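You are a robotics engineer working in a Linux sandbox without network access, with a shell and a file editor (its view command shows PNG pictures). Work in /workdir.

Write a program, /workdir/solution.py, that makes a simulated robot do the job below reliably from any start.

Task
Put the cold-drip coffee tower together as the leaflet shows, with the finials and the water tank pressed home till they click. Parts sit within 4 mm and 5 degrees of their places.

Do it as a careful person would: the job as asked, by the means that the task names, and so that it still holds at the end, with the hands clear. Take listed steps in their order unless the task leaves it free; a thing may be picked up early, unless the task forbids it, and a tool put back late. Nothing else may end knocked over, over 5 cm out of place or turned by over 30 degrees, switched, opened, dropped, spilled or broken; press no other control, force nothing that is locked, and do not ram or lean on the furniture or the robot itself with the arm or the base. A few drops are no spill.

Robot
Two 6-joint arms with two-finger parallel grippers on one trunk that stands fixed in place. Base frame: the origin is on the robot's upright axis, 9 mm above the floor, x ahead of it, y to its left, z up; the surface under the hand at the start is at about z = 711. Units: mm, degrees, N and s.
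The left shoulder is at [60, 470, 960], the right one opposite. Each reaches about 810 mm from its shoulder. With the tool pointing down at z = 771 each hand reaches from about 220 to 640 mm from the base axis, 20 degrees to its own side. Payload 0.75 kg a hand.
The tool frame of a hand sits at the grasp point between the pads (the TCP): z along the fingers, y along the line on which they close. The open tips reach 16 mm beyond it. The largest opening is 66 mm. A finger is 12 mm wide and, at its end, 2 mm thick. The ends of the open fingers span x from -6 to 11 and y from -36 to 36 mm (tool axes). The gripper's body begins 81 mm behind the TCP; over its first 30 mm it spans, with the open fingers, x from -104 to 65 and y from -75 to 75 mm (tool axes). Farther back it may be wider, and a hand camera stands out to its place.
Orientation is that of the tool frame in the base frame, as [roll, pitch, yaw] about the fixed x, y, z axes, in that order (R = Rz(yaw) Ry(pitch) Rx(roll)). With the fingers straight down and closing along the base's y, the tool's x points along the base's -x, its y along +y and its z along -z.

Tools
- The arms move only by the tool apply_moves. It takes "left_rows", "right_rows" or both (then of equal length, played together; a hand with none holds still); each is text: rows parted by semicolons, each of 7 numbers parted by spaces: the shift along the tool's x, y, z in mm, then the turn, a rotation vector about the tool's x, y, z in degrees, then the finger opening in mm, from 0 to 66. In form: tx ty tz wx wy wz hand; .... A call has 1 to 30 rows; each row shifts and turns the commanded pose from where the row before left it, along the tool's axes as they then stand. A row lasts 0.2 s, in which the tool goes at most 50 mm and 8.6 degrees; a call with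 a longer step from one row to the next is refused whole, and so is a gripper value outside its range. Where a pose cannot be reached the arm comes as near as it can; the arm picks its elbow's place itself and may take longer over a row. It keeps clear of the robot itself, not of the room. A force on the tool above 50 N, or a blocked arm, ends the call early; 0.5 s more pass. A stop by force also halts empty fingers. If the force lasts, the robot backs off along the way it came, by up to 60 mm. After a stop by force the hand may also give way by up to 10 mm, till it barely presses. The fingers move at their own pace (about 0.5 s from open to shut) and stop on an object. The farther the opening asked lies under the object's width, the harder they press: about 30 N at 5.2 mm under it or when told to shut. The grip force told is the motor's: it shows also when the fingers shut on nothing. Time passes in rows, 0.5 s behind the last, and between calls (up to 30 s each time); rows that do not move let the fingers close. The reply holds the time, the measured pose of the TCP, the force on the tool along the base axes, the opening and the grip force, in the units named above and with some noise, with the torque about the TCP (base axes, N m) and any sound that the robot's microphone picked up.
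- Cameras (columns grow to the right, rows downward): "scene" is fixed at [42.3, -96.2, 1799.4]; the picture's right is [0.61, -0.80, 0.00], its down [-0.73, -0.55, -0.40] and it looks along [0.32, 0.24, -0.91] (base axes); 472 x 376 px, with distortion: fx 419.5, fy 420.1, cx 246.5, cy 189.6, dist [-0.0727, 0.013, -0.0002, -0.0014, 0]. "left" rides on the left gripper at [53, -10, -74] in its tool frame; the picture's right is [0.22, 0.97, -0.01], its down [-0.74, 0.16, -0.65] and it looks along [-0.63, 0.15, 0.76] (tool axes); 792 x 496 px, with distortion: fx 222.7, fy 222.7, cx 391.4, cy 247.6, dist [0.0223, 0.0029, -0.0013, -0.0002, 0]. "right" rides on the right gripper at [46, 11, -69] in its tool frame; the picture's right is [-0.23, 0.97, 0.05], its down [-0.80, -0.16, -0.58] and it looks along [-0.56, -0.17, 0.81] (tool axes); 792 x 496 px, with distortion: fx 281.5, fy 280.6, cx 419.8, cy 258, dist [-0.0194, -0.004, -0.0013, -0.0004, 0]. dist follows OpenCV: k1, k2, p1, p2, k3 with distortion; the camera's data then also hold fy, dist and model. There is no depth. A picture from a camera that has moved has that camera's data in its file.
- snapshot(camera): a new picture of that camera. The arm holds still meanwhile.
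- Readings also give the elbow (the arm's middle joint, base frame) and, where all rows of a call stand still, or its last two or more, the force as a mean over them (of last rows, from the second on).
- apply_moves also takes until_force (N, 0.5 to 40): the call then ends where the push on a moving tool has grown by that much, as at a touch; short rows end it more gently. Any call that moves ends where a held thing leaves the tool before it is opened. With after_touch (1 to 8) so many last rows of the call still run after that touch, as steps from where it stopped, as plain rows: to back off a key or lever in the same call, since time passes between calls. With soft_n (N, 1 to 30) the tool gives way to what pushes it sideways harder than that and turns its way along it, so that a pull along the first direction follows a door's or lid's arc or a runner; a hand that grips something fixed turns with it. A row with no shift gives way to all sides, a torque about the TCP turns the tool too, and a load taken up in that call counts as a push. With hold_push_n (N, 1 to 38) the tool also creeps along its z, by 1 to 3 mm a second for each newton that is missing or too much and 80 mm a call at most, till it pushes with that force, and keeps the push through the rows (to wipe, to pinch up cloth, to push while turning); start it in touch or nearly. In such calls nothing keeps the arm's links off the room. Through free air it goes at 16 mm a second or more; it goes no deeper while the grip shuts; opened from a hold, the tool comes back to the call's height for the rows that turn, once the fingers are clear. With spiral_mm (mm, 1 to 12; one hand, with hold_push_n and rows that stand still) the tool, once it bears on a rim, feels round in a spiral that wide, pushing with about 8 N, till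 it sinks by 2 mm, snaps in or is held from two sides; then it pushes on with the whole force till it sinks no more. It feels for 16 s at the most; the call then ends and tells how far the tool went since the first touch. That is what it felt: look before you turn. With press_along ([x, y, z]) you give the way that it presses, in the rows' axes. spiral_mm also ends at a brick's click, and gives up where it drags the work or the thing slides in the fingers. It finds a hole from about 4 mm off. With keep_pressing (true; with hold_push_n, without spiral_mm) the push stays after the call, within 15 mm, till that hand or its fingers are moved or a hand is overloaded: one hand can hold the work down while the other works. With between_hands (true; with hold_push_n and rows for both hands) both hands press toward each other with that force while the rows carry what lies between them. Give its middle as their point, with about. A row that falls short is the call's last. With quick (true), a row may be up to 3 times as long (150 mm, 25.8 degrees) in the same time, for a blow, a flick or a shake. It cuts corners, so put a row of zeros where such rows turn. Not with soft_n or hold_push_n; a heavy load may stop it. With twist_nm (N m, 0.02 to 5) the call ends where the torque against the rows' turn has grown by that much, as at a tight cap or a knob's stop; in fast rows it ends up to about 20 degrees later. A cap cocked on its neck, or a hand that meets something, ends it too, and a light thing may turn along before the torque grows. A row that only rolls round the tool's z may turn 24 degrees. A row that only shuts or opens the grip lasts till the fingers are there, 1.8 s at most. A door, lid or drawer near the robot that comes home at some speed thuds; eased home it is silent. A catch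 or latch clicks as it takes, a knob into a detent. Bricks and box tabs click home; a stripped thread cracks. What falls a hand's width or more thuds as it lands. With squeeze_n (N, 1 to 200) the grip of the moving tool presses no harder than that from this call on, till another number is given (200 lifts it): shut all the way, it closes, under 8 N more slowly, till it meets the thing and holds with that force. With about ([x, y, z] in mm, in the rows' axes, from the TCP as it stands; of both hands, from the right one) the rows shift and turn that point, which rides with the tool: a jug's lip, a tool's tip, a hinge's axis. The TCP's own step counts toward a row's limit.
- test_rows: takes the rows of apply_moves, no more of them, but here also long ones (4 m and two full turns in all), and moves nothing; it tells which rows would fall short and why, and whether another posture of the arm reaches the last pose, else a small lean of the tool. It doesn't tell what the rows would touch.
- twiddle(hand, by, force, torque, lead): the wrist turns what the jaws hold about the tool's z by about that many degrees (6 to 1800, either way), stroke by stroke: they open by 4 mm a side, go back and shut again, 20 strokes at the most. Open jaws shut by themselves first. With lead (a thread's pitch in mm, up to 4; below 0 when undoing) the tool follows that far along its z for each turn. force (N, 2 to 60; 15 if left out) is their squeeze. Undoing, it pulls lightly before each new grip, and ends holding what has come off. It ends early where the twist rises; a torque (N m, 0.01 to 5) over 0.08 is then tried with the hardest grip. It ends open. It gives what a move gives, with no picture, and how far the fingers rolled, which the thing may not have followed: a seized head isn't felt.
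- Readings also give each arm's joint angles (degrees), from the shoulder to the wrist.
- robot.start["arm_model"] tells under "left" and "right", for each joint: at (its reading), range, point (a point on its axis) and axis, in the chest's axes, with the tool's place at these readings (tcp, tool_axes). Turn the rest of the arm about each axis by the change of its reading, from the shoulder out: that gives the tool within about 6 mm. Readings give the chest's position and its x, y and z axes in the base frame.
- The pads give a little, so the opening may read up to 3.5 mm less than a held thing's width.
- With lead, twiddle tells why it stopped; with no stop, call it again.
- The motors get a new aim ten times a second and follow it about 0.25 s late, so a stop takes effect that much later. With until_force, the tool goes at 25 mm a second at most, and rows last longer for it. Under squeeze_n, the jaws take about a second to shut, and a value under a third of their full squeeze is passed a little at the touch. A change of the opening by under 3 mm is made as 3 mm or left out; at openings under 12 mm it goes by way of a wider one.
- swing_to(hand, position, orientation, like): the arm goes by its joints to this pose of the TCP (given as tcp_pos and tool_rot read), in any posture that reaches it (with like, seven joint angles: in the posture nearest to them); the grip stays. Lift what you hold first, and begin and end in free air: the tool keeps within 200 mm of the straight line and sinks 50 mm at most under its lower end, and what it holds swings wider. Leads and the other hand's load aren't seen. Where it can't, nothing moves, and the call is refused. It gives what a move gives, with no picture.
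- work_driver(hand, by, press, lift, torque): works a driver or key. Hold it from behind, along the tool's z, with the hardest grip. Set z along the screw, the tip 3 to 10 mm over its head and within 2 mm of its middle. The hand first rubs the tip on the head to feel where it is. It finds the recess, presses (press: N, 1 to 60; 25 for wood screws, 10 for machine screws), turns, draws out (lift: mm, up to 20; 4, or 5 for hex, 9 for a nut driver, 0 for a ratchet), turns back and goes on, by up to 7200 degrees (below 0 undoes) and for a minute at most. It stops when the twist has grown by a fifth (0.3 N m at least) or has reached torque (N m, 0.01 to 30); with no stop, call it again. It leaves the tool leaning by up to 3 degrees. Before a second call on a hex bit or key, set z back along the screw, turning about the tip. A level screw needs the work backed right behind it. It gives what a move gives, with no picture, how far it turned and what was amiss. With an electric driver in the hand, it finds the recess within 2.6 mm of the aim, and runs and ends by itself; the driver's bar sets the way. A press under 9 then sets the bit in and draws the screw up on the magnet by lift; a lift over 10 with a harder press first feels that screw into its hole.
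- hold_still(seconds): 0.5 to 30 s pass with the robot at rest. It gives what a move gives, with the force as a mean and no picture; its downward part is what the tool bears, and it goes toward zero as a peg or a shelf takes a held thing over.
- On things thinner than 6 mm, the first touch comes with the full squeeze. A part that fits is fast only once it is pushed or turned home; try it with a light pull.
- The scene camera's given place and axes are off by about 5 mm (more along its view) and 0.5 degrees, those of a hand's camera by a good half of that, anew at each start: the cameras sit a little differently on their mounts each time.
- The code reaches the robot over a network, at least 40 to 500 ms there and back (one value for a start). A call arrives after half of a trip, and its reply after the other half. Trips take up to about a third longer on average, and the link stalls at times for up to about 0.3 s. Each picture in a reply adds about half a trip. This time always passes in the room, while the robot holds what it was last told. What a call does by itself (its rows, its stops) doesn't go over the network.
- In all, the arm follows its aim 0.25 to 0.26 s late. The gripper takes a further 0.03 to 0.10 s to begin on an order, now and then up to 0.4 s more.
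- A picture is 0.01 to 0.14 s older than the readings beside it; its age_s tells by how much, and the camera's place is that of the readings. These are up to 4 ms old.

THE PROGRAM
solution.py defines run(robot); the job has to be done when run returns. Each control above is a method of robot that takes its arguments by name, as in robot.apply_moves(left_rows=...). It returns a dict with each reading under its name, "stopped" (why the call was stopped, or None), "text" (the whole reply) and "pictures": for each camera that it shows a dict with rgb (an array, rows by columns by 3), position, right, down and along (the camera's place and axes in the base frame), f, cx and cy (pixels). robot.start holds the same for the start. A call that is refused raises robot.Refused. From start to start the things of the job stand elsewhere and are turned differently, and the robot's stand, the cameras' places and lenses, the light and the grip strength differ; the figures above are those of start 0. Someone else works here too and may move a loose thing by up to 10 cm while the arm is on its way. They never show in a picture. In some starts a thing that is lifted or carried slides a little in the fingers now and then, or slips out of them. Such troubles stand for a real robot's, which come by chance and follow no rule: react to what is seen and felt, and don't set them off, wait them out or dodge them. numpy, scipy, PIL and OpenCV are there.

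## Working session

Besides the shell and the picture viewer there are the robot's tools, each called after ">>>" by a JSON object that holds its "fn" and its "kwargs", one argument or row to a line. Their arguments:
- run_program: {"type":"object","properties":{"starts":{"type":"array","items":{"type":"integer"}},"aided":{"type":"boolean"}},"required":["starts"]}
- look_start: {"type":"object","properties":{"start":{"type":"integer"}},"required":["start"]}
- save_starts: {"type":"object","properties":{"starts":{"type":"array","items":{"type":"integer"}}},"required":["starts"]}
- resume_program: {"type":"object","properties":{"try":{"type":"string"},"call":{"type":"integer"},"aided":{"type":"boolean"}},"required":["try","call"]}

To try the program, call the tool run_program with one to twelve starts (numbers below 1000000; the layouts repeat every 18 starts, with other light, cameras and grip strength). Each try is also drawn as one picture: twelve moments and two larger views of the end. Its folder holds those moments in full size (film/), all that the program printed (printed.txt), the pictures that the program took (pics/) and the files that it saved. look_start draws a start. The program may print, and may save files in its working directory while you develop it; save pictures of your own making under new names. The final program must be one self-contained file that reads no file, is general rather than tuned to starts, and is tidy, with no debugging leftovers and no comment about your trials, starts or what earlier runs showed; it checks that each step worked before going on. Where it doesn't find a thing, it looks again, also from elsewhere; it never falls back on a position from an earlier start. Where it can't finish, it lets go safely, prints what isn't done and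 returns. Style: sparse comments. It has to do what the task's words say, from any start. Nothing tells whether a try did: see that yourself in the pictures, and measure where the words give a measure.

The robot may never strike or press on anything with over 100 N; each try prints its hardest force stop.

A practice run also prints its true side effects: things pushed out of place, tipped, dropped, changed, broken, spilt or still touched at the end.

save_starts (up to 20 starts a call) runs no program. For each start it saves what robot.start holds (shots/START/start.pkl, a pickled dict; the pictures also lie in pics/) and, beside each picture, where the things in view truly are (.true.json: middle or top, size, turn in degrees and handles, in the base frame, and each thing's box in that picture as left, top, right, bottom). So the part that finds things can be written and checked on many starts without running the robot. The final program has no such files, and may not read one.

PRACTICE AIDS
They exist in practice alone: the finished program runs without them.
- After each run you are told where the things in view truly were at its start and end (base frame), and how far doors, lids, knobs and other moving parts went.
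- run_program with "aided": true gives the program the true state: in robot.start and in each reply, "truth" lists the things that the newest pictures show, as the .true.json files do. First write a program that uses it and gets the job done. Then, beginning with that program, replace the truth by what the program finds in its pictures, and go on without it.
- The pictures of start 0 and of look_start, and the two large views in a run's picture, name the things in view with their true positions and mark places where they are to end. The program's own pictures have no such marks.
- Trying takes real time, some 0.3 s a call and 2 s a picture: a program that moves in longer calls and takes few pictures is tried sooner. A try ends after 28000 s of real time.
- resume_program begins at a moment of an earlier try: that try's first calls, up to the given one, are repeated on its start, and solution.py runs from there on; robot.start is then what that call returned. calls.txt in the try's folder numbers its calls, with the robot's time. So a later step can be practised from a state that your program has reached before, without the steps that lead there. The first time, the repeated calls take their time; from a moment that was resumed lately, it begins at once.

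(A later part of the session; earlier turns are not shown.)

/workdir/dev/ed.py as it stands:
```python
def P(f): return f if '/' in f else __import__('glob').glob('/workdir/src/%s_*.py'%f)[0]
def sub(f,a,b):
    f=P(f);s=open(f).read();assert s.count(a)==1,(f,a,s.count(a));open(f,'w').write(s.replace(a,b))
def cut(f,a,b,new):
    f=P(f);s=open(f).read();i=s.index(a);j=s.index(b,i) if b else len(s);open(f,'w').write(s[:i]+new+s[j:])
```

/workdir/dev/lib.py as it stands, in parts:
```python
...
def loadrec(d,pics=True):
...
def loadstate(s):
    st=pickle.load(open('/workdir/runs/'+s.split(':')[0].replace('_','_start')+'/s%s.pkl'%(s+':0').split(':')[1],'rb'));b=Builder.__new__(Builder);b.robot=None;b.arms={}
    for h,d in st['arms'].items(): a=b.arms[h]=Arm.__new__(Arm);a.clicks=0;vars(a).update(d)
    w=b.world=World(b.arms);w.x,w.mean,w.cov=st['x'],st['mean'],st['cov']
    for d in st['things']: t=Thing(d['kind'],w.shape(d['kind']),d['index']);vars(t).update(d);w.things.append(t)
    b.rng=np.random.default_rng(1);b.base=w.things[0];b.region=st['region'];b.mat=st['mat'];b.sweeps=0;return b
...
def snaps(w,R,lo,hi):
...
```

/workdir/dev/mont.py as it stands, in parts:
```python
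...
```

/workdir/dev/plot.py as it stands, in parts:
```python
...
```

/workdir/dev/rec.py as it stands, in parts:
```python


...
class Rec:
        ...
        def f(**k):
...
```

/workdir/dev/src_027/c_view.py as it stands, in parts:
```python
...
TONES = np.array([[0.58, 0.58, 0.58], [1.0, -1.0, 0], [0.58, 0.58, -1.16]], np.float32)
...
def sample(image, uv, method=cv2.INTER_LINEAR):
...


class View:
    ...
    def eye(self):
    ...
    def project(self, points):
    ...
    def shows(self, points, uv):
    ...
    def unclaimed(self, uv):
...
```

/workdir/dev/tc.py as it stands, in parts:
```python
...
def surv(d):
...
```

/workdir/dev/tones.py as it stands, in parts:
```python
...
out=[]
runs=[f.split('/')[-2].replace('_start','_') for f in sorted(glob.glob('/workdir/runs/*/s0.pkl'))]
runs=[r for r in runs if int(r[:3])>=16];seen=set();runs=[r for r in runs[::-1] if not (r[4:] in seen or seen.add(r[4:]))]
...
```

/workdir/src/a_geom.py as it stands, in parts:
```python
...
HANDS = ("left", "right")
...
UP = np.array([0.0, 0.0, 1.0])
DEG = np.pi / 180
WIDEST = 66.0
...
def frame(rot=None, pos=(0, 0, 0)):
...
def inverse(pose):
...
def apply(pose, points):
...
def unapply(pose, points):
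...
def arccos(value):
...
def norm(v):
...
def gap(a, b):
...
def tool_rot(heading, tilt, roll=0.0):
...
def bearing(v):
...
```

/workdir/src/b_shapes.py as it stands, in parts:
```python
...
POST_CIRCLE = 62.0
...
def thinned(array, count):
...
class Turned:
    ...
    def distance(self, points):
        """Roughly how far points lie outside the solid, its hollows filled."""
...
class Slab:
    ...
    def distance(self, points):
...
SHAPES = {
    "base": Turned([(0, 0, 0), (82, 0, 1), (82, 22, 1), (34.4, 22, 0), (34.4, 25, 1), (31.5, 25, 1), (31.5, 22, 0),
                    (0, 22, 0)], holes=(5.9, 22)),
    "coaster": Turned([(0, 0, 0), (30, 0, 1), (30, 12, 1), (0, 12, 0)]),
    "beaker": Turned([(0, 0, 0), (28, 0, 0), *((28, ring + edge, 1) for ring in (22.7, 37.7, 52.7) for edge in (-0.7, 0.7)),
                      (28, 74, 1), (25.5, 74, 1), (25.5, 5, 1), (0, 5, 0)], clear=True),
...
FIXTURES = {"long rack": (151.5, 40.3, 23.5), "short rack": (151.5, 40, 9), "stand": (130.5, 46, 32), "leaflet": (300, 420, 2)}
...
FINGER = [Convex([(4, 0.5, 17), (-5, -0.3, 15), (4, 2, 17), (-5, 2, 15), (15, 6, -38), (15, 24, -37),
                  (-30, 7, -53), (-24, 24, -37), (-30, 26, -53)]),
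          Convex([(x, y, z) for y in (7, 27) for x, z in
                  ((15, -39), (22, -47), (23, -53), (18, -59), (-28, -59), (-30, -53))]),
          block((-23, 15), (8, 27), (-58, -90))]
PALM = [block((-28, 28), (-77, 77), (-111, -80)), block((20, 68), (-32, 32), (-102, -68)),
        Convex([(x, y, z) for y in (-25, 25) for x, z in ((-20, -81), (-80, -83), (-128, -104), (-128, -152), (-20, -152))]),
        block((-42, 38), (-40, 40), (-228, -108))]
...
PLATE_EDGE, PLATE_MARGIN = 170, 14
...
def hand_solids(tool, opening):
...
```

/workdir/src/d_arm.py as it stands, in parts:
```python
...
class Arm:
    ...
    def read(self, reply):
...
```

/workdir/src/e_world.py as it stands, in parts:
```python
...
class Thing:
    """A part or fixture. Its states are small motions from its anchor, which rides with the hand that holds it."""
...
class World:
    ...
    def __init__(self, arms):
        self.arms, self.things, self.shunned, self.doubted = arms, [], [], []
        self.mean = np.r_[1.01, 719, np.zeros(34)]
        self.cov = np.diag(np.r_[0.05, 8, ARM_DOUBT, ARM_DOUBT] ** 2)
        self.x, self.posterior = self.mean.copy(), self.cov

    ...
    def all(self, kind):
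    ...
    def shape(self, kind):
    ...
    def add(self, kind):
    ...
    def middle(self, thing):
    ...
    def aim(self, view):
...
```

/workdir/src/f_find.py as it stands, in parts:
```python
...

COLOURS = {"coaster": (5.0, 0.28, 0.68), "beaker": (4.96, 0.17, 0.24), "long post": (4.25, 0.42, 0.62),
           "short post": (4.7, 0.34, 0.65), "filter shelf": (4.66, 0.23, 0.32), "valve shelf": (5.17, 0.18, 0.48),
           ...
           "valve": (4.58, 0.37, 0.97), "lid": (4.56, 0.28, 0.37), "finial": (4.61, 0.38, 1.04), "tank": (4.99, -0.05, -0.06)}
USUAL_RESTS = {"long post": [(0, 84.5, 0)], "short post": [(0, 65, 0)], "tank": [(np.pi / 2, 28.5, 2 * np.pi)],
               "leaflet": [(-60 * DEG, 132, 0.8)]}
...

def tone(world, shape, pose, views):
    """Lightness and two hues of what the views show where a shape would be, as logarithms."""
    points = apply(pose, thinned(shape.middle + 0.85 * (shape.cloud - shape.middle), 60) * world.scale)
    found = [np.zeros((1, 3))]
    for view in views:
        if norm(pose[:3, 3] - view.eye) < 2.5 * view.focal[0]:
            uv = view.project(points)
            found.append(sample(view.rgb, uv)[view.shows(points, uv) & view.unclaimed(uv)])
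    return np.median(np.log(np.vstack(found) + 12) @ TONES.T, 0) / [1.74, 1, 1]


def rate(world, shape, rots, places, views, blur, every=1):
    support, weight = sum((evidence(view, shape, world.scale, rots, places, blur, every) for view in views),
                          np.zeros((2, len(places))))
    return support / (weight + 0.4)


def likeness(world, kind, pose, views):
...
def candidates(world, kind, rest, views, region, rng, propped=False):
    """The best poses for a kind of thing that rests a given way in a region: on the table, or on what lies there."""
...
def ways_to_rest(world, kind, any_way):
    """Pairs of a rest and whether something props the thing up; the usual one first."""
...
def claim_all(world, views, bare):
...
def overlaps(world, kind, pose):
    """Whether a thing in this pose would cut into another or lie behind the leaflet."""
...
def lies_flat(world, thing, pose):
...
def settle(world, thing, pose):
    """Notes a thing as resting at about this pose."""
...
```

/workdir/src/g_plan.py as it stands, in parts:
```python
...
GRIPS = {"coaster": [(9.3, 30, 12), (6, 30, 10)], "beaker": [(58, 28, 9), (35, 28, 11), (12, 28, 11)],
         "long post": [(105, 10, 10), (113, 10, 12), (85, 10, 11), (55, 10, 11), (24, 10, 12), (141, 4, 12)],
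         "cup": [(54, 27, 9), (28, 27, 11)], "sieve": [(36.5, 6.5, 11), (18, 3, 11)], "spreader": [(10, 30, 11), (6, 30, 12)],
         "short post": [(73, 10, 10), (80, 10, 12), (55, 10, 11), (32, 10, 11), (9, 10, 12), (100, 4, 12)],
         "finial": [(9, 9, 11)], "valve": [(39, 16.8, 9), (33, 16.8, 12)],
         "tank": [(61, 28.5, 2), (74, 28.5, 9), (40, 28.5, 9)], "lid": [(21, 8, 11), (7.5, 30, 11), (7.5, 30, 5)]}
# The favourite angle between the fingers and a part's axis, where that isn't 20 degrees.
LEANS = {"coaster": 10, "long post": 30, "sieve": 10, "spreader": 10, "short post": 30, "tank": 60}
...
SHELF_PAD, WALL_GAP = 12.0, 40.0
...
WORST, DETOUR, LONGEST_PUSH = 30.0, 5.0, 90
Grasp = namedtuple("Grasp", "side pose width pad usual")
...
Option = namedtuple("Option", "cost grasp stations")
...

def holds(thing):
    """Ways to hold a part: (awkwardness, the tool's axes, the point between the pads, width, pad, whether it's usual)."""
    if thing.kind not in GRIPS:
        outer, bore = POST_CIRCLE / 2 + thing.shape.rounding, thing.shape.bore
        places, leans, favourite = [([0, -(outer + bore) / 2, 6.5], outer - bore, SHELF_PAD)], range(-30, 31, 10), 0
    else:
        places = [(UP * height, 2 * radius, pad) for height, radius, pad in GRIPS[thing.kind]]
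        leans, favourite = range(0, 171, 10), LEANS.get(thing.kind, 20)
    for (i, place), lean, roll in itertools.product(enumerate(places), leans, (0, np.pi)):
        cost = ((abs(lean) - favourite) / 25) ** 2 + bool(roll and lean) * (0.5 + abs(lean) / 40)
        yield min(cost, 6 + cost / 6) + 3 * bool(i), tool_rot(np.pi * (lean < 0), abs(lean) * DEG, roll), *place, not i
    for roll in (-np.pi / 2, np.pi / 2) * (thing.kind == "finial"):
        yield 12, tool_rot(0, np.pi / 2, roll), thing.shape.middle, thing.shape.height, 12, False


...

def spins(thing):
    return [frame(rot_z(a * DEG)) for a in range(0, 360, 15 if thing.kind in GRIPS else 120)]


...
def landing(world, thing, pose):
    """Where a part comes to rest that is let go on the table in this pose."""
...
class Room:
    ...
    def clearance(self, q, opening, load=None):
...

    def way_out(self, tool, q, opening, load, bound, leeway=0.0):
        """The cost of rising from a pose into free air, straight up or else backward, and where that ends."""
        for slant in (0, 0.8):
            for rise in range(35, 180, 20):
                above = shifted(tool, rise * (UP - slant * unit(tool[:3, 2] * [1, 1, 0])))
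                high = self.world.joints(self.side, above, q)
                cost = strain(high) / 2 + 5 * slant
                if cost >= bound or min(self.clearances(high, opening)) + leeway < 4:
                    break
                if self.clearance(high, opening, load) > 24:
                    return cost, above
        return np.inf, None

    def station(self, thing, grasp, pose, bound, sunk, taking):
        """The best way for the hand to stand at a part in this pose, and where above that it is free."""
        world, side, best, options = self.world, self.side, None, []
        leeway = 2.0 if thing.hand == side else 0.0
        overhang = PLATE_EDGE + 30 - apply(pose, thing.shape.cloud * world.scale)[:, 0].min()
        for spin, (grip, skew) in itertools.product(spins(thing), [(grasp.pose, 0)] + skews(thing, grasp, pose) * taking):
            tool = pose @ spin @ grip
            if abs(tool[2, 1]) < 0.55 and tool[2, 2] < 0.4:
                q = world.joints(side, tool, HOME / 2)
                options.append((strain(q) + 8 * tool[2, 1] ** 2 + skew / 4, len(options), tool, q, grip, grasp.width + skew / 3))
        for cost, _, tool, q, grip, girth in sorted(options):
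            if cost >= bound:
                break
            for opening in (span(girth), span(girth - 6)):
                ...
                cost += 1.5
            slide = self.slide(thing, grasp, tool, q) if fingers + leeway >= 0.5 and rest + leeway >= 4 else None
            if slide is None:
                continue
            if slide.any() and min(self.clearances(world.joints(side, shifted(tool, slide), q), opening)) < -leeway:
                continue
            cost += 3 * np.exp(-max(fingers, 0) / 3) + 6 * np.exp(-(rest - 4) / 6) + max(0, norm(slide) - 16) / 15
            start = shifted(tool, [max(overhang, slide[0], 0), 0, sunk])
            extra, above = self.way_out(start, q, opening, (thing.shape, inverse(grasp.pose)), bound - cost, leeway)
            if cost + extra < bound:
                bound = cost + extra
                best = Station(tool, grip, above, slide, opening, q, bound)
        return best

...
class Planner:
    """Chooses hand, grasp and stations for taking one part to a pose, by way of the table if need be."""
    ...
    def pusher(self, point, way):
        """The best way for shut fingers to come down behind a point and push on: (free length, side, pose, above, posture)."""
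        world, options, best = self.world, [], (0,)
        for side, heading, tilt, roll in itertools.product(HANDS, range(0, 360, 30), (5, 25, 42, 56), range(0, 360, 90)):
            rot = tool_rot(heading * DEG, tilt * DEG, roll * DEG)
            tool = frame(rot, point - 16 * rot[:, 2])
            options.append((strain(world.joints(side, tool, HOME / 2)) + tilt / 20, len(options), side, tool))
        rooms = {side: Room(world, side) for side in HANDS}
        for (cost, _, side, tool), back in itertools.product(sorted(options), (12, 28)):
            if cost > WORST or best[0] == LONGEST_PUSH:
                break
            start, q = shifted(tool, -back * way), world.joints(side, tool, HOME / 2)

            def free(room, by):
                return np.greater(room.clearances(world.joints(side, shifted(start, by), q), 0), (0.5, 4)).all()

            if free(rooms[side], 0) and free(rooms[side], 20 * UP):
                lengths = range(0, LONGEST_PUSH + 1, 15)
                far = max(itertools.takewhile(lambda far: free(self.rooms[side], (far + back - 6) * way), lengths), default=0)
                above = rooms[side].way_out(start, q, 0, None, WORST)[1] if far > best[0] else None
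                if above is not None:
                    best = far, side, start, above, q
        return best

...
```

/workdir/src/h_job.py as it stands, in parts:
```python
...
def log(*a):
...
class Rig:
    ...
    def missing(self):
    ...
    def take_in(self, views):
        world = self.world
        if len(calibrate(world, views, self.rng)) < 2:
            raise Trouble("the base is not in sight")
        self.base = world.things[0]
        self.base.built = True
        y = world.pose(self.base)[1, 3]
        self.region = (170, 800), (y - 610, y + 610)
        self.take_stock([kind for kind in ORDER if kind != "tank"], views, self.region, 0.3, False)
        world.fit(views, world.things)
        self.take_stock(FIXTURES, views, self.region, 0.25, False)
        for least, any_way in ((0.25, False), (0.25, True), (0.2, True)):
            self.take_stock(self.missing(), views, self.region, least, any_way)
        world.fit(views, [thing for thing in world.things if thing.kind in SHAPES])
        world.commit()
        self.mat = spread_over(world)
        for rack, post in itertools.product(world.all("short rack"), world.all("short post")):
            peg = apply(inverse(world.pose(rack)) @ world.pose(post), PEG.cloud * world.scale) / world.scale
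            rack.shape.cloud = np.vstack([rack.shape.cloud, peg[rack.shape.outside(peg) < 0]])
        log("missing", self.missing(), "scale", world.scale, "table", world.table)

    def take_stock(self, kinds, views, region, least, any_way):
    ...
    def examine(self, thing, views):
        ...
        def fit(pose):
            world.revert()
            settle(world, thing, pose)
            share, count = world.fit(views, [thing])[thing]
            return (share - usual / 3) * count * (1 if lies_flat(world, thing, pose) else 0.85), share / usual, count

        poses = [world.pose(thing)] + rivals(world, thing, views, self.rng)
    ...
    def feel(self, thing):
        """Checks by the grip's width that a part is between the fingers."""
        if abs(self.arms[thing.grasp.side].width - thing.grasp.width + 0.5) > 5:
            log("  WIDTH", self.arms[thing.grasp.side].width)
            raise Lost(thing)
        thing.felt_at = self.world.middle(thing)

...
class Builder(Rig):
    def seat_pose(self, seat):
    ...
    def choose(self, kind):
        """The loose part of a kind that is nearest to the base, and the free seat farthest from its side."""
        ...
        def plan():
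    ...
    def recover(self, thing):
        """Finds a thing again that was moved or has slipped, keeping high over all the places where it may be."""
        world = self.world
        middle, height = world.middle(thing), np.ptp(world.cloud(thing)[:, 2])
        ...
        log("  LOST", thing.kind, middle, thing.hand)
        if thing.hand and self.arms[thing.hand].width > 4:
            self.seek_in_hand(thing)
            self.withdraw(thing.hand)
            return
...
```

```bash
cd /workdir; cp -r src dev/src_031; cat > /tmp/e.py <<'E'
exec(open('/workdir/dev/ed.py').read())
# tone cast
sub('e','''        self.arms, self.things, self.shunned, self.doubted = arms, [], [], []
''','''        self.arms, self.things, self.shunned, self.doubted = arms, [], [], []
        self.casts = {side: np.zeros(3) for side in arms}
''')
cut('f','COLOURS = {','USUAL_RESTS','''COLOURS = {"coaster": (4.99, 0.29, 0.67), "beaker": (4.92, 0.16, 0.23), "long post": (4.15, 0.4, 0.61),
           "short post": (4.65, 0.33, 0.66), "filter shelf": (4.65, 0.23, 0.33), "valve shelf": (5.18, 0.19, 0.48),
           "cup": (4.6, 0.48, 0.76), "sieve": (5.13, 0.05, 0.1), "spreader": (5.35, 0.04, 0.12),
           "valve": (4.48, 0.37, 0.94), "lid": (4.51, 0.27, 0.37), "finial": (4.57, 0.37, 1.04), "tank": (4.95, -0.04, -0.06)}
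BASE_COLOUR, ROOM_COLOUR = (4.74, 0.26, 0.37), (4.7, 0.09, 0.18)
''')
cut('f','def tone(','def rate(','''def tones(rgb):
    """Lightness and two hues, as logarithms."""
    return np.log(rgb.reshape(-1, 3) + 12.0) @ TONES.T / [1.74, 1, 1]


def tone(world, shape, pose, views):
    """The colour that the views show where a shape would be."""
    points = apply(pose, thinned(shape.middle + 0.85 * (shape.cloud - shape.middle), 60) * world.scale)
    found = [np.zeros((1, 3))]
    for view in views:
        if norm(pose[:3, 3] - view.eye) < 2.5 * view.focal[0]:
            uv = view.project(points)
            found.append(tones(sample(view.rgb, uv)[view.shows(points, uv) & view.unclaimed(uv)]) - world.casts[view.side])
    return np.median(np.vstack(found), 0)


def balance(world, base, views):
    """Learns each camera's brightness and colour cast from its whole pictures and from the base."""
    for side in HANDS:
        own = [view for view in views if view.side == side]
        room = np.median([np.median(tones(view.rgb[::8, ::8]), 0) for view in own], 0) - ROOM_COLOUR
        near = tone(world, base.shape, world.pose(base), own) - BASE_COLOUR
        world.casts[side] = (room + near) / 2 if norm(near - room) < 1 else room


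''')
sub('h','''        self.base.built = True
        y =''','''        self.base.built = True
        for view in views:
            world.aim(view)
        balance(world, self.base, views)
        y =''')
sub('h','''            return (share - usual / 3) * count * (1 if lies_flat(world, thing, pose) else 0.85), share / usual, count
''','''            odds = (1 if lies_flat(world, thing, pose) else 0.85) * (0.75 if thing.shape.clear and pose[2, 2] < -0.9 else 1)
            return (share - usual / 3) * count * odds, share / usual, count
''')
# thin grips
sub('h','''        if abs(self.arms[thing.grasp.side].width - thing.grasp.width + 0.5) > 5:
''','''        if not max(SHUT, thing.grasp.width - 5.5) < self.arms[thing.grasp.side].width < thing.grasp.width + 4.5:
''')
sub('h','self.arms[thing.hand].width > 4:','self.arms[thing.hand].width > SHUT:')
cut('g','def holds(thing):','def spins(','''def holds(thing, scale):
    """Ways to hold a part: (awkwardness, the tool's axes, the point between the pads, width, pad, whether it's usual)."""
    if thing.kind not in GRIPS:
        outer, bore = POST_CIRCLE / 2 + thing.shape.rounding, thing.shape.bore
        places, leans, favourite = [([0, -(outer + bore) / 2, 6.5], outer - bore, SHELF_PAD)], range(-30, 31, 10), 0
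    else:
        places = [(UP * height, 2 * radius, pad) for height, radius, pad in GRIPS[thing.kind]] + RIMS.get(thing.kind, [])
        places.sort(key=lambda place: place[1] * scale > WIDEST - 3)
        leans, favourite = range(0, 171, 10), LEANS.get(thing.kind, 20)
    for (i, place), lean, roll in itertools.product(enumerate(places), leans, (0, np.pi)):
        cost = ((abs(lean) - favourite) / 25) ** 2 + bool(roll and lean) * (0.5 + abs(lean) / 40)
        yield min(cost, 6 + cost / 6) + 3 * bool(i), tool_rot(np.pi * (lean < 0), abs(lean) * DEG, roll), *place, not i
    for roll in (-np.pi / 2, np.pi / 2) * (thing.kind == "finial"):
        yield 12, tool_rot(0, np.pi / 2, roll), thing.shape.middle, thing.shape.height, 12, False


def hand_gaps(tool, opening, points):
    """How near points come to the fingers, and to the rest of the hand."""
    gaps = [solid.distance(unapply(pose, points)).min() for solid, pose in hand_solids(tool, opening)]
    return min(gaps[:-len(PALM)]), min(gaps[-len(PALM):])


def grasps(thing, side, scale):
    """Tool poses in the part's frame; each stands for all its turns about the part's axis."""
    for cost, rot, at, width, pad, usual in holds(thing, scale):
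        pose = frame(rot, np.multiply(at, scale) - pad * rot[:, 2])
        if np.greater(hand_gaps(pose, width * scale + 6, thing.shape.cloud * scale), (0, 8)).all():
            failures = sum(old.side == side and norm(gap(old.pose, pose) * [1, 1, 1, 57, 57, 57]) < 15 for old in thing.failed)
            yield Option(cost + 2 * failures, Grasp(side, pose, width * scale, pad, usual), ())


''')
sub('g','''# The favourite angle''','''# Rims to pinch where a part is too wide to come free of the open fingers: (point, thickness, pad).
RIMS = {"spreader": [([0, -28.9, 13.8], 2.5, 13)]}
# The favourite angle''')
sub('g','''    def way_out(self, tool, q, opening, load, bound, leeway=0.0):
        """The cost of rising from a pose into free air, straight up or else backward, and where that ends."""''','''    def way_out(self, tool, q, opening, load, part, bound, leeway=0.0):
        """The cost of rising from a part into free air, straight up or else backward, and where that ends."""''')
sub('g','''                if self.clearance(high, opening, load) > 24:
''','''                if min(hand_gaps(above, opening, part)) > 8 and self.clearance(high, opening, load) > 24:
''')
sub('g','''        overhang = PLATE_EDGE + 30 - apply(pose, thing.shape.cloud * world.scale)[:, 0].min()
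''','''        part, load = apply(pose, thing.shape.cloud * world.scale), (thing.shape, inverse(grasp.pose))
        overhang = PLATE_EDGE + 30 - part[:, 0].min()
''')
sub('g','''(thing.shape, inverse(grasp.pose)), bound - cost, leeway)''','''load, part, bound - cost, leeway)''')
sub('g','way_out(start, q, 0, None, WORST)','way_out(start, q, 0, None, point[None], WORST)')
E
python3 /tmp/e.py; grep -n "WIDEST" src/[a-d]*.py | head -3; sed -n 1,48p src/b_shapes.py; cat dev/tp.py | head -40
```

```text
src/a_geom.py:19:WIDEST = 66.0
src/d_arm.py:14:        self.opening = min(self.width, WIDEST)
src/d_arm.py:119:        self.opening = float(np.clip(opening, 0, WIDEST))


# ---------------------------------------------------------------- shapes, at the kit's nominal size

POST_CIRCLE = 62.0
CORNERS = POST_CIRCLE * np.array([[np.cos(a), np.sin(a), 0] for a in np.radians([90, 210, 330])])
SKETCH_POINTS = 48


def circle(radius, z, centre=(0, 0, 0), step=1.5):
    a = np.linspace(0, 2 * np.pi, int(np.clip(2 * np.pi * radius / step, 8, 200)), endpoint=False)
    out = np.c_[np.cos(a), np.sin(a), 0 * a]
    return centre + out * radius + z * UP, out[:, [1, 0, 2]] * [-1, 1, 0]


def segment(a, b, step=2.0):
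    a, b = np.asarray(a, float), np.asarray(b, float)
    n = max(1, int(norm(b - a) / step))
    return a + np.outer((np.arange(n) + 0.5) / n, b - a), np.tile(unit(b - a), (n, 1))


def joined(curves):
    return (np.vstack([c[0] for c in curves]), np.vstack([c[1] for c in curves]),
            np.concatenate([np.full(len(c[0]), i) for i, c in enumerate(curves)]))


def thinned(array, count):
    return array[((np.arange(count) + 0.5) * len(array) / count).astype(int)]


class Turned:
    """A solid of revolution. Its profile runs (radius, z, shows as an edge) from the foot to the top."""

    def __init__(self, profile, clear=False, lined=False, holes=None):
        self.profile = np.array(profile, float)
        self.clear, self.rough = clear, 0.3 if clear else 0.15
        self.radius, self.height = self.profile[:, :2].max(0)
        self.middle, self.extent = UP * self.height / 2, np.hypot(self.radius, self.height / 2)
        self.curves = [circle(r, z) for r, z, shows in self.profile if shows]
        self.curves += [circle(*holes, corner) for corner in CORNERS if holes]
        sides = list(zip(self.profile[:-1, :2], self.profile[1:, :2]))
        self.walls = [(p, q) for p, q in sides if q[1] - p[1] > 1.5]
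        self.linings = [(q, p) for p, q in sides if lined and p[1] - q[1] > 1.5]
        rings = np.vstack([np.linspace(p, q, int(norm(q - p) / 7) + 1, endpoint=False) for p, q in sides])
        self.cloud = np.vstack([circle(r, z, step=6)[0] for r, z in rings if r > 0])
        self.stands = self.profile[self.profile[:, 1] == 0, 0].max() > self.height / 9
        self.sketches, self.half = None, self.height

exec(open("/workdir/dev/lib.py").read())
for s in sys.argv[1:]:
    b=loadstate(s) if '_' in s else pickle.load(open(f'/tmp/w{s}.pkl','rb'));w=b.world;out=[];t0=time.time()
    for t in w.things: t.shape=w.shape(t.kind);t.failed=[]
    for th in itertools.islice(iter(b.hemmed_in,None),4):
        o,via=Planner(w,th,b.mat).park();out.append('PARK %s %.0f'%(th.kind,o.cost));settle(w,th,via)
    for kind in ORDER:
        if all(t.built for t in w.all(kind)): out.append(kind+' MISSING');break
        th,seat=b.choose(kind);txt=kind[:2]+kind[-1]
        bl=b.in_the_way(th)
        if bl: o,via=Planner(w,bl,b.mat).park();out.append('BLOCK %s %.0f'%(bl.kind,o.cost));settle(w,bl,via)
        for k in range(3):
            try: o,via=Planner(w,th,b.mat).plan(b.seat_pose(seat),seat.depth,b.rng)
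            except Trouble: txt+=' NOPLAN';break
            txt+=' %s%d%s:%.0f'%(o.grasp.side[0],round(arccos(-o.grasp.pose[2,2])/DEG),'u'*int(o.grasp.pose[2,0]>.01),o.cost)
            if via is None: break
            settle(w,th,via);txt+='>'
        if '>' in txt or 'NO' in txt or o.cost>8 or kind=='tank': out.append(txt)
        w.put(th,b.seat_pose(seat),doubt(1,1,1,1),on=seat.host);th.built=True
    print(s,'%.0fs'%(time.time()-t0),w.pose(w.things[0])[:2,3].round(),' | '.join(out),flush=True)
```

```bash
cd /workdir; export OMP_NUM_THREADS=1 OPENBLAS_NUM_THREADS=1; sed -i 's/^WIDEST = 66.0/SHUT, WIDEST = 0.5, 66.0/' src/a_geom.py; cat > dev/tg4.py <<'E'
from lib import *
C=FINGER[0].corners;rg=np.random.default_rng(0);W=rg.dirichlet(np.full(len(C),.25),4000);DP=W@C
for sc in (.94,1.08):
  for k in SHAPES:
    if k=='base': continue
    t=Thing(k,SHAPES[k],0);rows=collections.defaultdict(str)
    for i,(c,rot,a,w,pad,u) in enumerate(holds(t,sc)):
        if i%2: continue
        pose=frame(rot,np.multiply(a,sc)-pad*rot[:,2]);f,p=hand_gaps(pose,w*sc+6,t.shape.cloud*sc)
        ex=min(t.shape.distance(apply(j,DP)/sc).min() for s,j in hand_solids(pose,w*sc+6) if s is FINGER[0])
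        rows[(round(a[2]),round(w),pad)]+='P' if p<=8 else ('.' if ex>0 else '!') if f>0 else ('?' if ex>0 else 'F')
    print(sc,k,*['%s %s'%e for e in rows.items() if set(e[1])&set('!?F')])
E
cd dev; python3 tg4.py | awk 'NF>3'
```

```text
0.94 sieve (36, 13, 11) ..............?FFF (18, 6, 11) ...........FFFFFFF
0.94 spreader (14, 2, 13) !!!!!!FFFFFFFFFFFF
0.94 lid (21, 16, 11) ..........FFFFFFFF
1.08 sieve (36, 13, 11) ..............FFFF (18, 6, 11) ...........?FFFFFF
1.08 spreader (14, 2, 13) !!!!!!FFFFFFFFFFFF
1.08 lid (21, 16, 11) ..........FFFFFFFF
```

```bash
cd /workdir; export OMP_NUM_THREADS=1 OPENBLAS_NUM_THREADS=1; cat > dev/ts.py <<'E'
"""survey regression on recorded tries"""
from lib import *
runs=[f.split('/')[-2].replace('_start','_') for f in sorted(glob.glob('/workdir/runs/*/s0.pkl'))]
runs=[r for r in runs if int(r[:3])>=21];seen=set();runs=[r for r in runs[::-1] if not (r[4:] in seen or seen.add(r[4:]))]
runs=runs[int(sys.argv[1])::2] if len(sys.argv[1])==1 else sys.argv[1:]
ALIKE=[('coaster','lid','spreader'),('filter shelf','valve shelf'),('beaker','cup')]
for d in runs:
    t0=time.time();old=loadstate(d+':0').world;R=loadrec('/workdir/runs/'+d.replace('_','_start'),False)
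    class Ro: start=R[0][2]
    b=Builder(Ro);w=b.world;V=snaps(w,R,1,78)[:24];b.take_in(V);out=[]
    for t in old.things:
        e=min([norm(w.middle(u)-old.middle(t)) for u in w.all(t.kind)]+[999])
        if e>6: out.append('%s %.0f'%(t.kind,e))
    ratio=[]
    for G in ALIKE:
        for t in [t for t in w.things if t.kind in G]:
            reg=w.middle(t)[:2,None]+np.array([-15,15]);w.things.remove(t);claim_all(w,V,0)
            L={k:max(likeness(w,k,p,V) for p in candidates(w,k,ways_to_rest(w,k,False)[0][0],V,reg,b.rng)[:2]) for k in G};w.things.append(t)
            ratio+=[(L[k]/L[t.kind],t.kind+'~'+k) for k in G if k!=t.kind]
    print(d,'%.0fs'%(time.time()-t0),np.array([w.casts[s][0] for s in HANDS]),b.missing(),out,*['%.2f %s'%r for r in sorted(ratio)[::-1][:3]],flush=True)
E
cd dev; (python3 ts.py 0 > /tmp/ts0 2>&1 & python3 ts.py 1 > /tmp/ts1 2>&1; wait); cat /tmp/ts0 /tmp/ts1
```

```text
031_83 31s [0.14 0.01] [] [] 0.65 lid~coaster 0.60 filter shelf~valve shelf 0.52 coaster~lid
031_76 29s [ 0.01 -0.  ] [] [] 0.78 lid~coaster 0.73 filter shelf~valve shelf 0.47 valve shelf~filter shelf
031_72 57s [ 0.02 -0.21] ['tank'] ['leaflet 593', 'tank 999'] 0.84 lid~coaster 0.64 filter shelf~valve shelf 0.44 valve shelf~filter shelf
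031_70 25s [ 0.07 -0.09] [] [] 0.65 lid~coaster 0.54 filter shelf~valve shelf 0.47 valve shelf~filter shelf
028_59 24s [-0.12  0.02] [] [] 0.72 lid~coaster 0.63 filter shelf~valve shelf 0.49 coaster~lid
028_57 37s [0.21 0.03] [] [] 0.71 lid~coaster 0.59 valve shelf~filter shelf 0.47 filter shelf~valve shelf
028_55 32s [ 0.17 -0.03] [] [] 0.85 lid~coaster 0.69 filter shelf~valve shelf 0.41 valve shelf~filter shelf
028_53 29s [ 0.14 -0.03] [] [] 0.63 lid~coaster 0.61 valve shelf~filter shelf 0.59 coaster~lid
027_51 23s [ 0.04 -0.2 ] [] [] 0.62 lid~coaster 0.60 filter shelf~valve shelf 0.52 valve shelf~filter shelf
027_45 31s [ 0.   -0.07] [] [] 0.71 lid~coaster 0.65 filter shelf~valve shelf 0.46 valve shelf~filter shelf
027_42 26s [-0.09  0.05] [] [] 0.68 lid~coaster 0.58 filter shelf~valve shelf 0.56 valve shelf~filter shelf
027_37 29s [0.16 0.1 ] [] [] 0.65 lid~coaster 0.59 filter shelf~valve shelf 0.53 valve shelf~filter shelf
026_47 28s [-0.01 -0.25] [] [] 0.91 lid~coaster 0.60 filter shelf~valve shelf 0.47 valve shelf~filter shelf
026_38 55s [0.28 0.01] [] [] 0.67 filter shelf~valve shelf 0.65 lid~coaster 0.50 spreader~coaster
021_25 48s [0.34 0.14] [] [] 0.74 lid~coaster 0.58 valve shelf~filter shelf 0.55 filter shelf~valve shelf
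021_23 23s [ 0.05 -0.07] [] ['long rack 7'] 0.76 lid~coaster 0.61 filter shelf~valve shelf 0.46 valve shelf~filter shelf
021_21 37s [ 0.11 -0.02] [] ['short rack 9'] 0.76 lid~coaster 0.60 filter shelf~valve shelf 0.44 valve shelf~filter shelf
031_78 29s [-0.04 -0.2 ] [] [] 0.80 lid~coaster 0.59 filter shelf~valve shelf 0.48 valve shelf~filter shelf
031_74 36s [-0.21 -0.62] [] ['lid 197', 'filter shelf 174', 'coaster 197', 'valve shelf 174'] 0.76 lid~coaster 0.64 filter shelf~valve shelf 0.48 spreader~coaster
031_71 26s [ 0.02 -0.07] [] [] 0.73 lid~coaster 0.60 filter shelf~valve shelf 0.49 valve shelf~filter shelf
028_60 24s [-0.04 -0.02] [] [] 0.90 lid~coaster 0.64 filter shelf~valve shelf 0.48 beaker~cup
028_58 27s [-0.08 -0.19] [] [] 0.76 filter shelf~valve shelf 0.66 lid~coaster 0.48 valve shelf~filter shelf
028_56 48s [ 0.   -0.12] [] [] 0.71 lid~coaster 0.67 filter shelf~valve shelf 0.48 spreader~coaster
028_54 25s [-0.02 -0.1 ] [] [] 0.76 lid~coaster 0.57 filter shelf~valve shelf 0.52 valve shelf~filter shelf
027_52 24s [-0.02 -0.15] [] [] 0.89 lid~coaster 0.56 filter shelf~valve shelf 0.54 coaster~lid
027_50 23s [0.15 0.05] [] [] 0.73 lid~coaster 0.68 filter shelf~valve shelf 0.53 valve shelf~filter shelf
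027_44 24s [ 0.01 -0.14] [] [] 0.66 lid~coaster 0.65 filter shelf~valve shelf 0.45 valve shelf~filter shelf
027_39 45s [ 0.01 -0.02] [] [] 0.64 lid~coaster 0.52 filter shelf~valve shelf 0.48 coaster~lid
026_49 25s [ 0.01 -0.22] [] [] 0.72 lid~coaster 0.67 filter shelf~valve shelf 0.53 coaster~spreader
026_40 30s [ 0.08 -0.15] [] [] 0.74 lid~coaster 0.59 filter shelf~valve shelf 0.56 valve shelf~filter shelf
021_28 24s [0.12 0.08] [] [] 0.70 lid~coaster 0.57 filter shelf~valve shelf 0.51 valve shelf~filter shelf
021_24 44s [ 0.05 -0.17] [] ['long rack 8'] 0.74 lid~coaster 0.57 filter shelf~valve shelf 0.50 valve shelf~filter shelf
021_22 27s [ 0.12 -0.13] [] [] 0.72 lid~coaster 0.56 filter shelf~valve shelf 0.42 valve shelf~filter shelf
021_18 29s [ 0.06 -0.12] [] ['long rack 6', 'leaflet 7'] 0.77 lid~coaster 0.54 filter shelf~valve shelf 0.48 valve shelf~filter shelf
```

```bash
cd /workdir/dev; export OMP_NUM_THREADS=1 OPENBLAS_NUM_THREADS=1; cat > tl.py <<'E'
from tc import *
runs=[f.split('/')[-2].replace('_start','_') for f in sorted(glob.glob('/workdir/runs/*/s0.pkl'))]
runs=[r for r in runs if int(r[:3])>=27];seen=set();runs=[r for r in runs[::-1] if not (int(r[4:])%18 in seen or seen.add(int(r[4:])%18))]
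runs=runs[int(sys.argv[1])::2] if len(sys.argv[1])==1 else sys.argv[1:]
for d in runs:
    b,V,R=surv(d);w=b.world;L=w.all('leaflet')[0];true=w.pose(L)
    w.things=[t for t in w.things if t.kind in SHAPES and t.kind!='tank'];claim_all(w,V,0)
    out=[]
    for seed in range(3):
        P=candidates(w,'leaflet',USUAL_RESTS['leaflet'][0],V,b.region,np.random.default_rng(seed))
        S=[(likeness(w,'leaflet',p,V),norm(p[:3,3]-true[:3,3]),p) for p in P if not overlaps(w,'leaflet',p)]
        g=max([s for s in S if s[1]<40] or [(0,0,0)],key=lambda s:s[0]);f=max([s for s in S if s[1]>=40] or [(0,0,np.eye(4))],key=lambda s:s[0])
        out.append('%.2f@%d/%.2f@%d'%(g[0],g[1],f[0],f[1]))
    print(d,w.middle(L).round(),'dy %d'%(w.middle(L)[1]-w.middle(b.base)[1]),'yaw %d'%(bearing(-true[:3,2])/DEG),'%.2f'%likeness(w,'leaflet',true,V),*out,tone(w,L.shape,true,V),flush=True)
E
(python3 tl.py 0 > /tmp/ts0 2>&1 & python3 tl.py 1 > /tmp/ts1 2>&1; wait); cat /tmp/ts0 /tmp/ts1
```

```text
031_83 [733.  59. 849.] dy -10 yaw 4 0.44 0.44@0/0.34@72 0.44@0/0.32@73 0.44@0/0.34@72 [5.29 0.08 0.21]
031_76 [638. 163. 862.] dy 51 yaw 6 0.75 0.75@0/0.48@76 0.75@0/0.48@76 0.76@0/0.48@76 [5.45 0.   0.06]
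031_72 [708. 223. 853.] dy 33 yaw 0 0.42 0.43@2/0.40@583 0.43@1/0.39@595 0.43@1/0.40@583 [5.43 0.06 0.09]
031_70 [694.  75. 859.] dy 34 yaw -5 0.41 0.40@12/0.34@670 0.40@10/0.32@686 0.40@9/0.34@670 [5.4  0.01 0.06]
028_57 [701.  23. 845.] dy 19 yaw -7 0.68 0.68@0/0.42@73 0.68@0/0.41@52 0.68@0/0.41@76 [5.48 0.05 0.08]
027_51 [ 663. -107.  837.] dy 17 yaw 6 0.50 0.50@0/0.38@72 0.49@8/0.39@140 0.50@0/0.38@72 [5.14 0.12 0.12]
027_45 [721.  55. 836.] dy 42 yaw 7 0.37 0.39@2/0.27@63 0.38@9/0.28@62 0.39@2/0.27@63 [5.44 0.07 0.15]
031_78 [710.  76. 860.] dy 10 yaw 4 0.47 0.43@11/0.34@762 0.43@4/0.34@760 0.47@0/0.35@753 [5.38 0.02 0.08]
031_74 [ 699. -111.  857.] dy -1 yaw -14 0.62 0.63@1/0.39@50 0.63@1/0.38@74 0.63@0/0.40@50 [4.76 0.04 0.13]
031_71 [ 680. -128.  837.] dy -43 yaw 0 0.44 0.44@0/0.00@0 0.43@0/0.00@0 0.42@3/0.30@72 [5.38 0.07 0.19]
028_59 [690. 147. 859.] dy -14 yaw -11 0.40 0.40@7/0.31@652 0.43@1/0.33@651 0.41@14/0.33@652 [ 5.37 -0.    0.1 ]
028_55 [736.  15. 850.] dy -3 yaw -14 0.68 0.68@0/0.44@669 0.66@1/0.43@53 0.66@0/0.43@53 [5.54 0.   0.06]
027_50 [698. -20. 850.] dy -16 yaw 10 0.58 0.59@1/0.37@74 0.59@2/0.37@75 0.57@1/0.38@73 [5.43 0.04 0.07]
027_44 [709. -48. 846.] dy -26 yaw 1 0.65 0.65@1/0.45@74 0.65@0/0.44@75 0.65@0/0.45@74 [5.2  0.1  0.28]
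```

```bash
cd /workdir; export OMP_NUM_THREADS=1 OPENBLAS_NUM_THREADS=1; cat > /tmp/e.py <<'E'
exec(open('/workdir/dev/ed.py').read())
sub('h','''        self.take_stock(FIXTURES, views, self.region, 0.25, False)
''','''        self.take_stock(["leaflet"], views, ((520, 800), (y - 250, y + 250)), 0.25, False)
        self.take_stock([kind for kind in self.missing() if kind in FIXTURES], views, self.region, 0.25, False)
''')
E
python3 /tmp/e.py; cd dev; (python3 ts.py 031_72 031_70 028_59 031_78 > /tmp/ts0 2>&1 & python3 tp.py 031_70 031_72 031_78 028_59 026_49 031_71 031_76 031_83 027_45 > /tmp/ts1 2>&1; wait); cat /tmp/ts0 /tmp/ts1; cat > tg5.py <<'E'
from lib import *
for n in (1077,1109,1273):
    b,V,t,R=at('031_78:%d'%n);w=b.world;t.failed=[];seat=b.choose('lid')[1];txt=''
    for k in range(4):
        o,via=Planner(w,t,b.mat).plan(b.seat_pose(seat),seat.depth,b.rng);txt+=' %s%d w%d:%.0f'%(o.grasp.side[0],round(arccos(-o.grasp.pose[2,2])/DEG),o.grasp.width,o.cost)
        if via is None: break
        settle(w,t,landing(w,t,via));txt+='>%d'%(arccos(via[2,2])/DEG)
    print(n,txt)
E
python3 tg5.py
```

```text
031_72 21s [ 0.02 -0.21] [] [] 0.84 lid~coaster 0.65 filter shelf~valve shelf 0.44 valve shelf~filter shelf
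031_70 24s [ 0.07 -0.09] [] ['leaflet 12'] 0.65 lid~coaster 0.54 filter shelf~valve shelf 0.47 valve shelf~filter shelf
028_59 23s [-0.12  0.02] [] [] 0.72 lid~coaster 0.63 filter shelf~valve shelf 0.49 coaster~lid
031_78 24s [-0.04 -0.2 ] [] ['leaflet 10'] 0.80 lid~coaster 0.59 filter shelf~valve shelf 0.48 valve shelf~filter shelf
031_70 19s [358.  40.] tak l60:6
031_72 36s [429. 190.] cor r20:5> l0:3 | fil r50:18 | fil r10:4> l10:3 | fil r10:4> l10:3 | tak l90:4 | lid r10:1> l20:1
031_78 27s [424.  65.] fif r30u:11 | vaf r10u:4> l20:10 | fil r10u:3> l10:4 | tak l70:4
028_59 35s [410. 161.] cor r30u:6> l10:3 | fif l30:15 | fil r30:7> l10:3 | fil r10u:4> l10:3 | tak l50:2 | lid r20:2> l20:1
026_49 25s [364. -58.] fil l40:11 | tak l110u:14
031_71 22s [315. -84.] tak l50:2
031_76 31s [399. 111.] cor r40:11 | vaf r10u:5> l0:5 | fil r10u:4> l10:4 | fil r40u:9 | tak l80:5
031_83 20s [352.  70.] vaf l0:11 | fil r40u:12 | fil r30u:9 | tak l80:3
027_45 22s [398.  13.] fil l40:17 | tak l60:2
1077  r100 w64:14
1109  r130 w64:14>73 r50 w17:3
1273  r150 w64:15>143 r110 w64:25
```

```bash
cd /workdir
python3 dev/build.py dev/rec.py dev/e2.py
```

```text
(no output)
```

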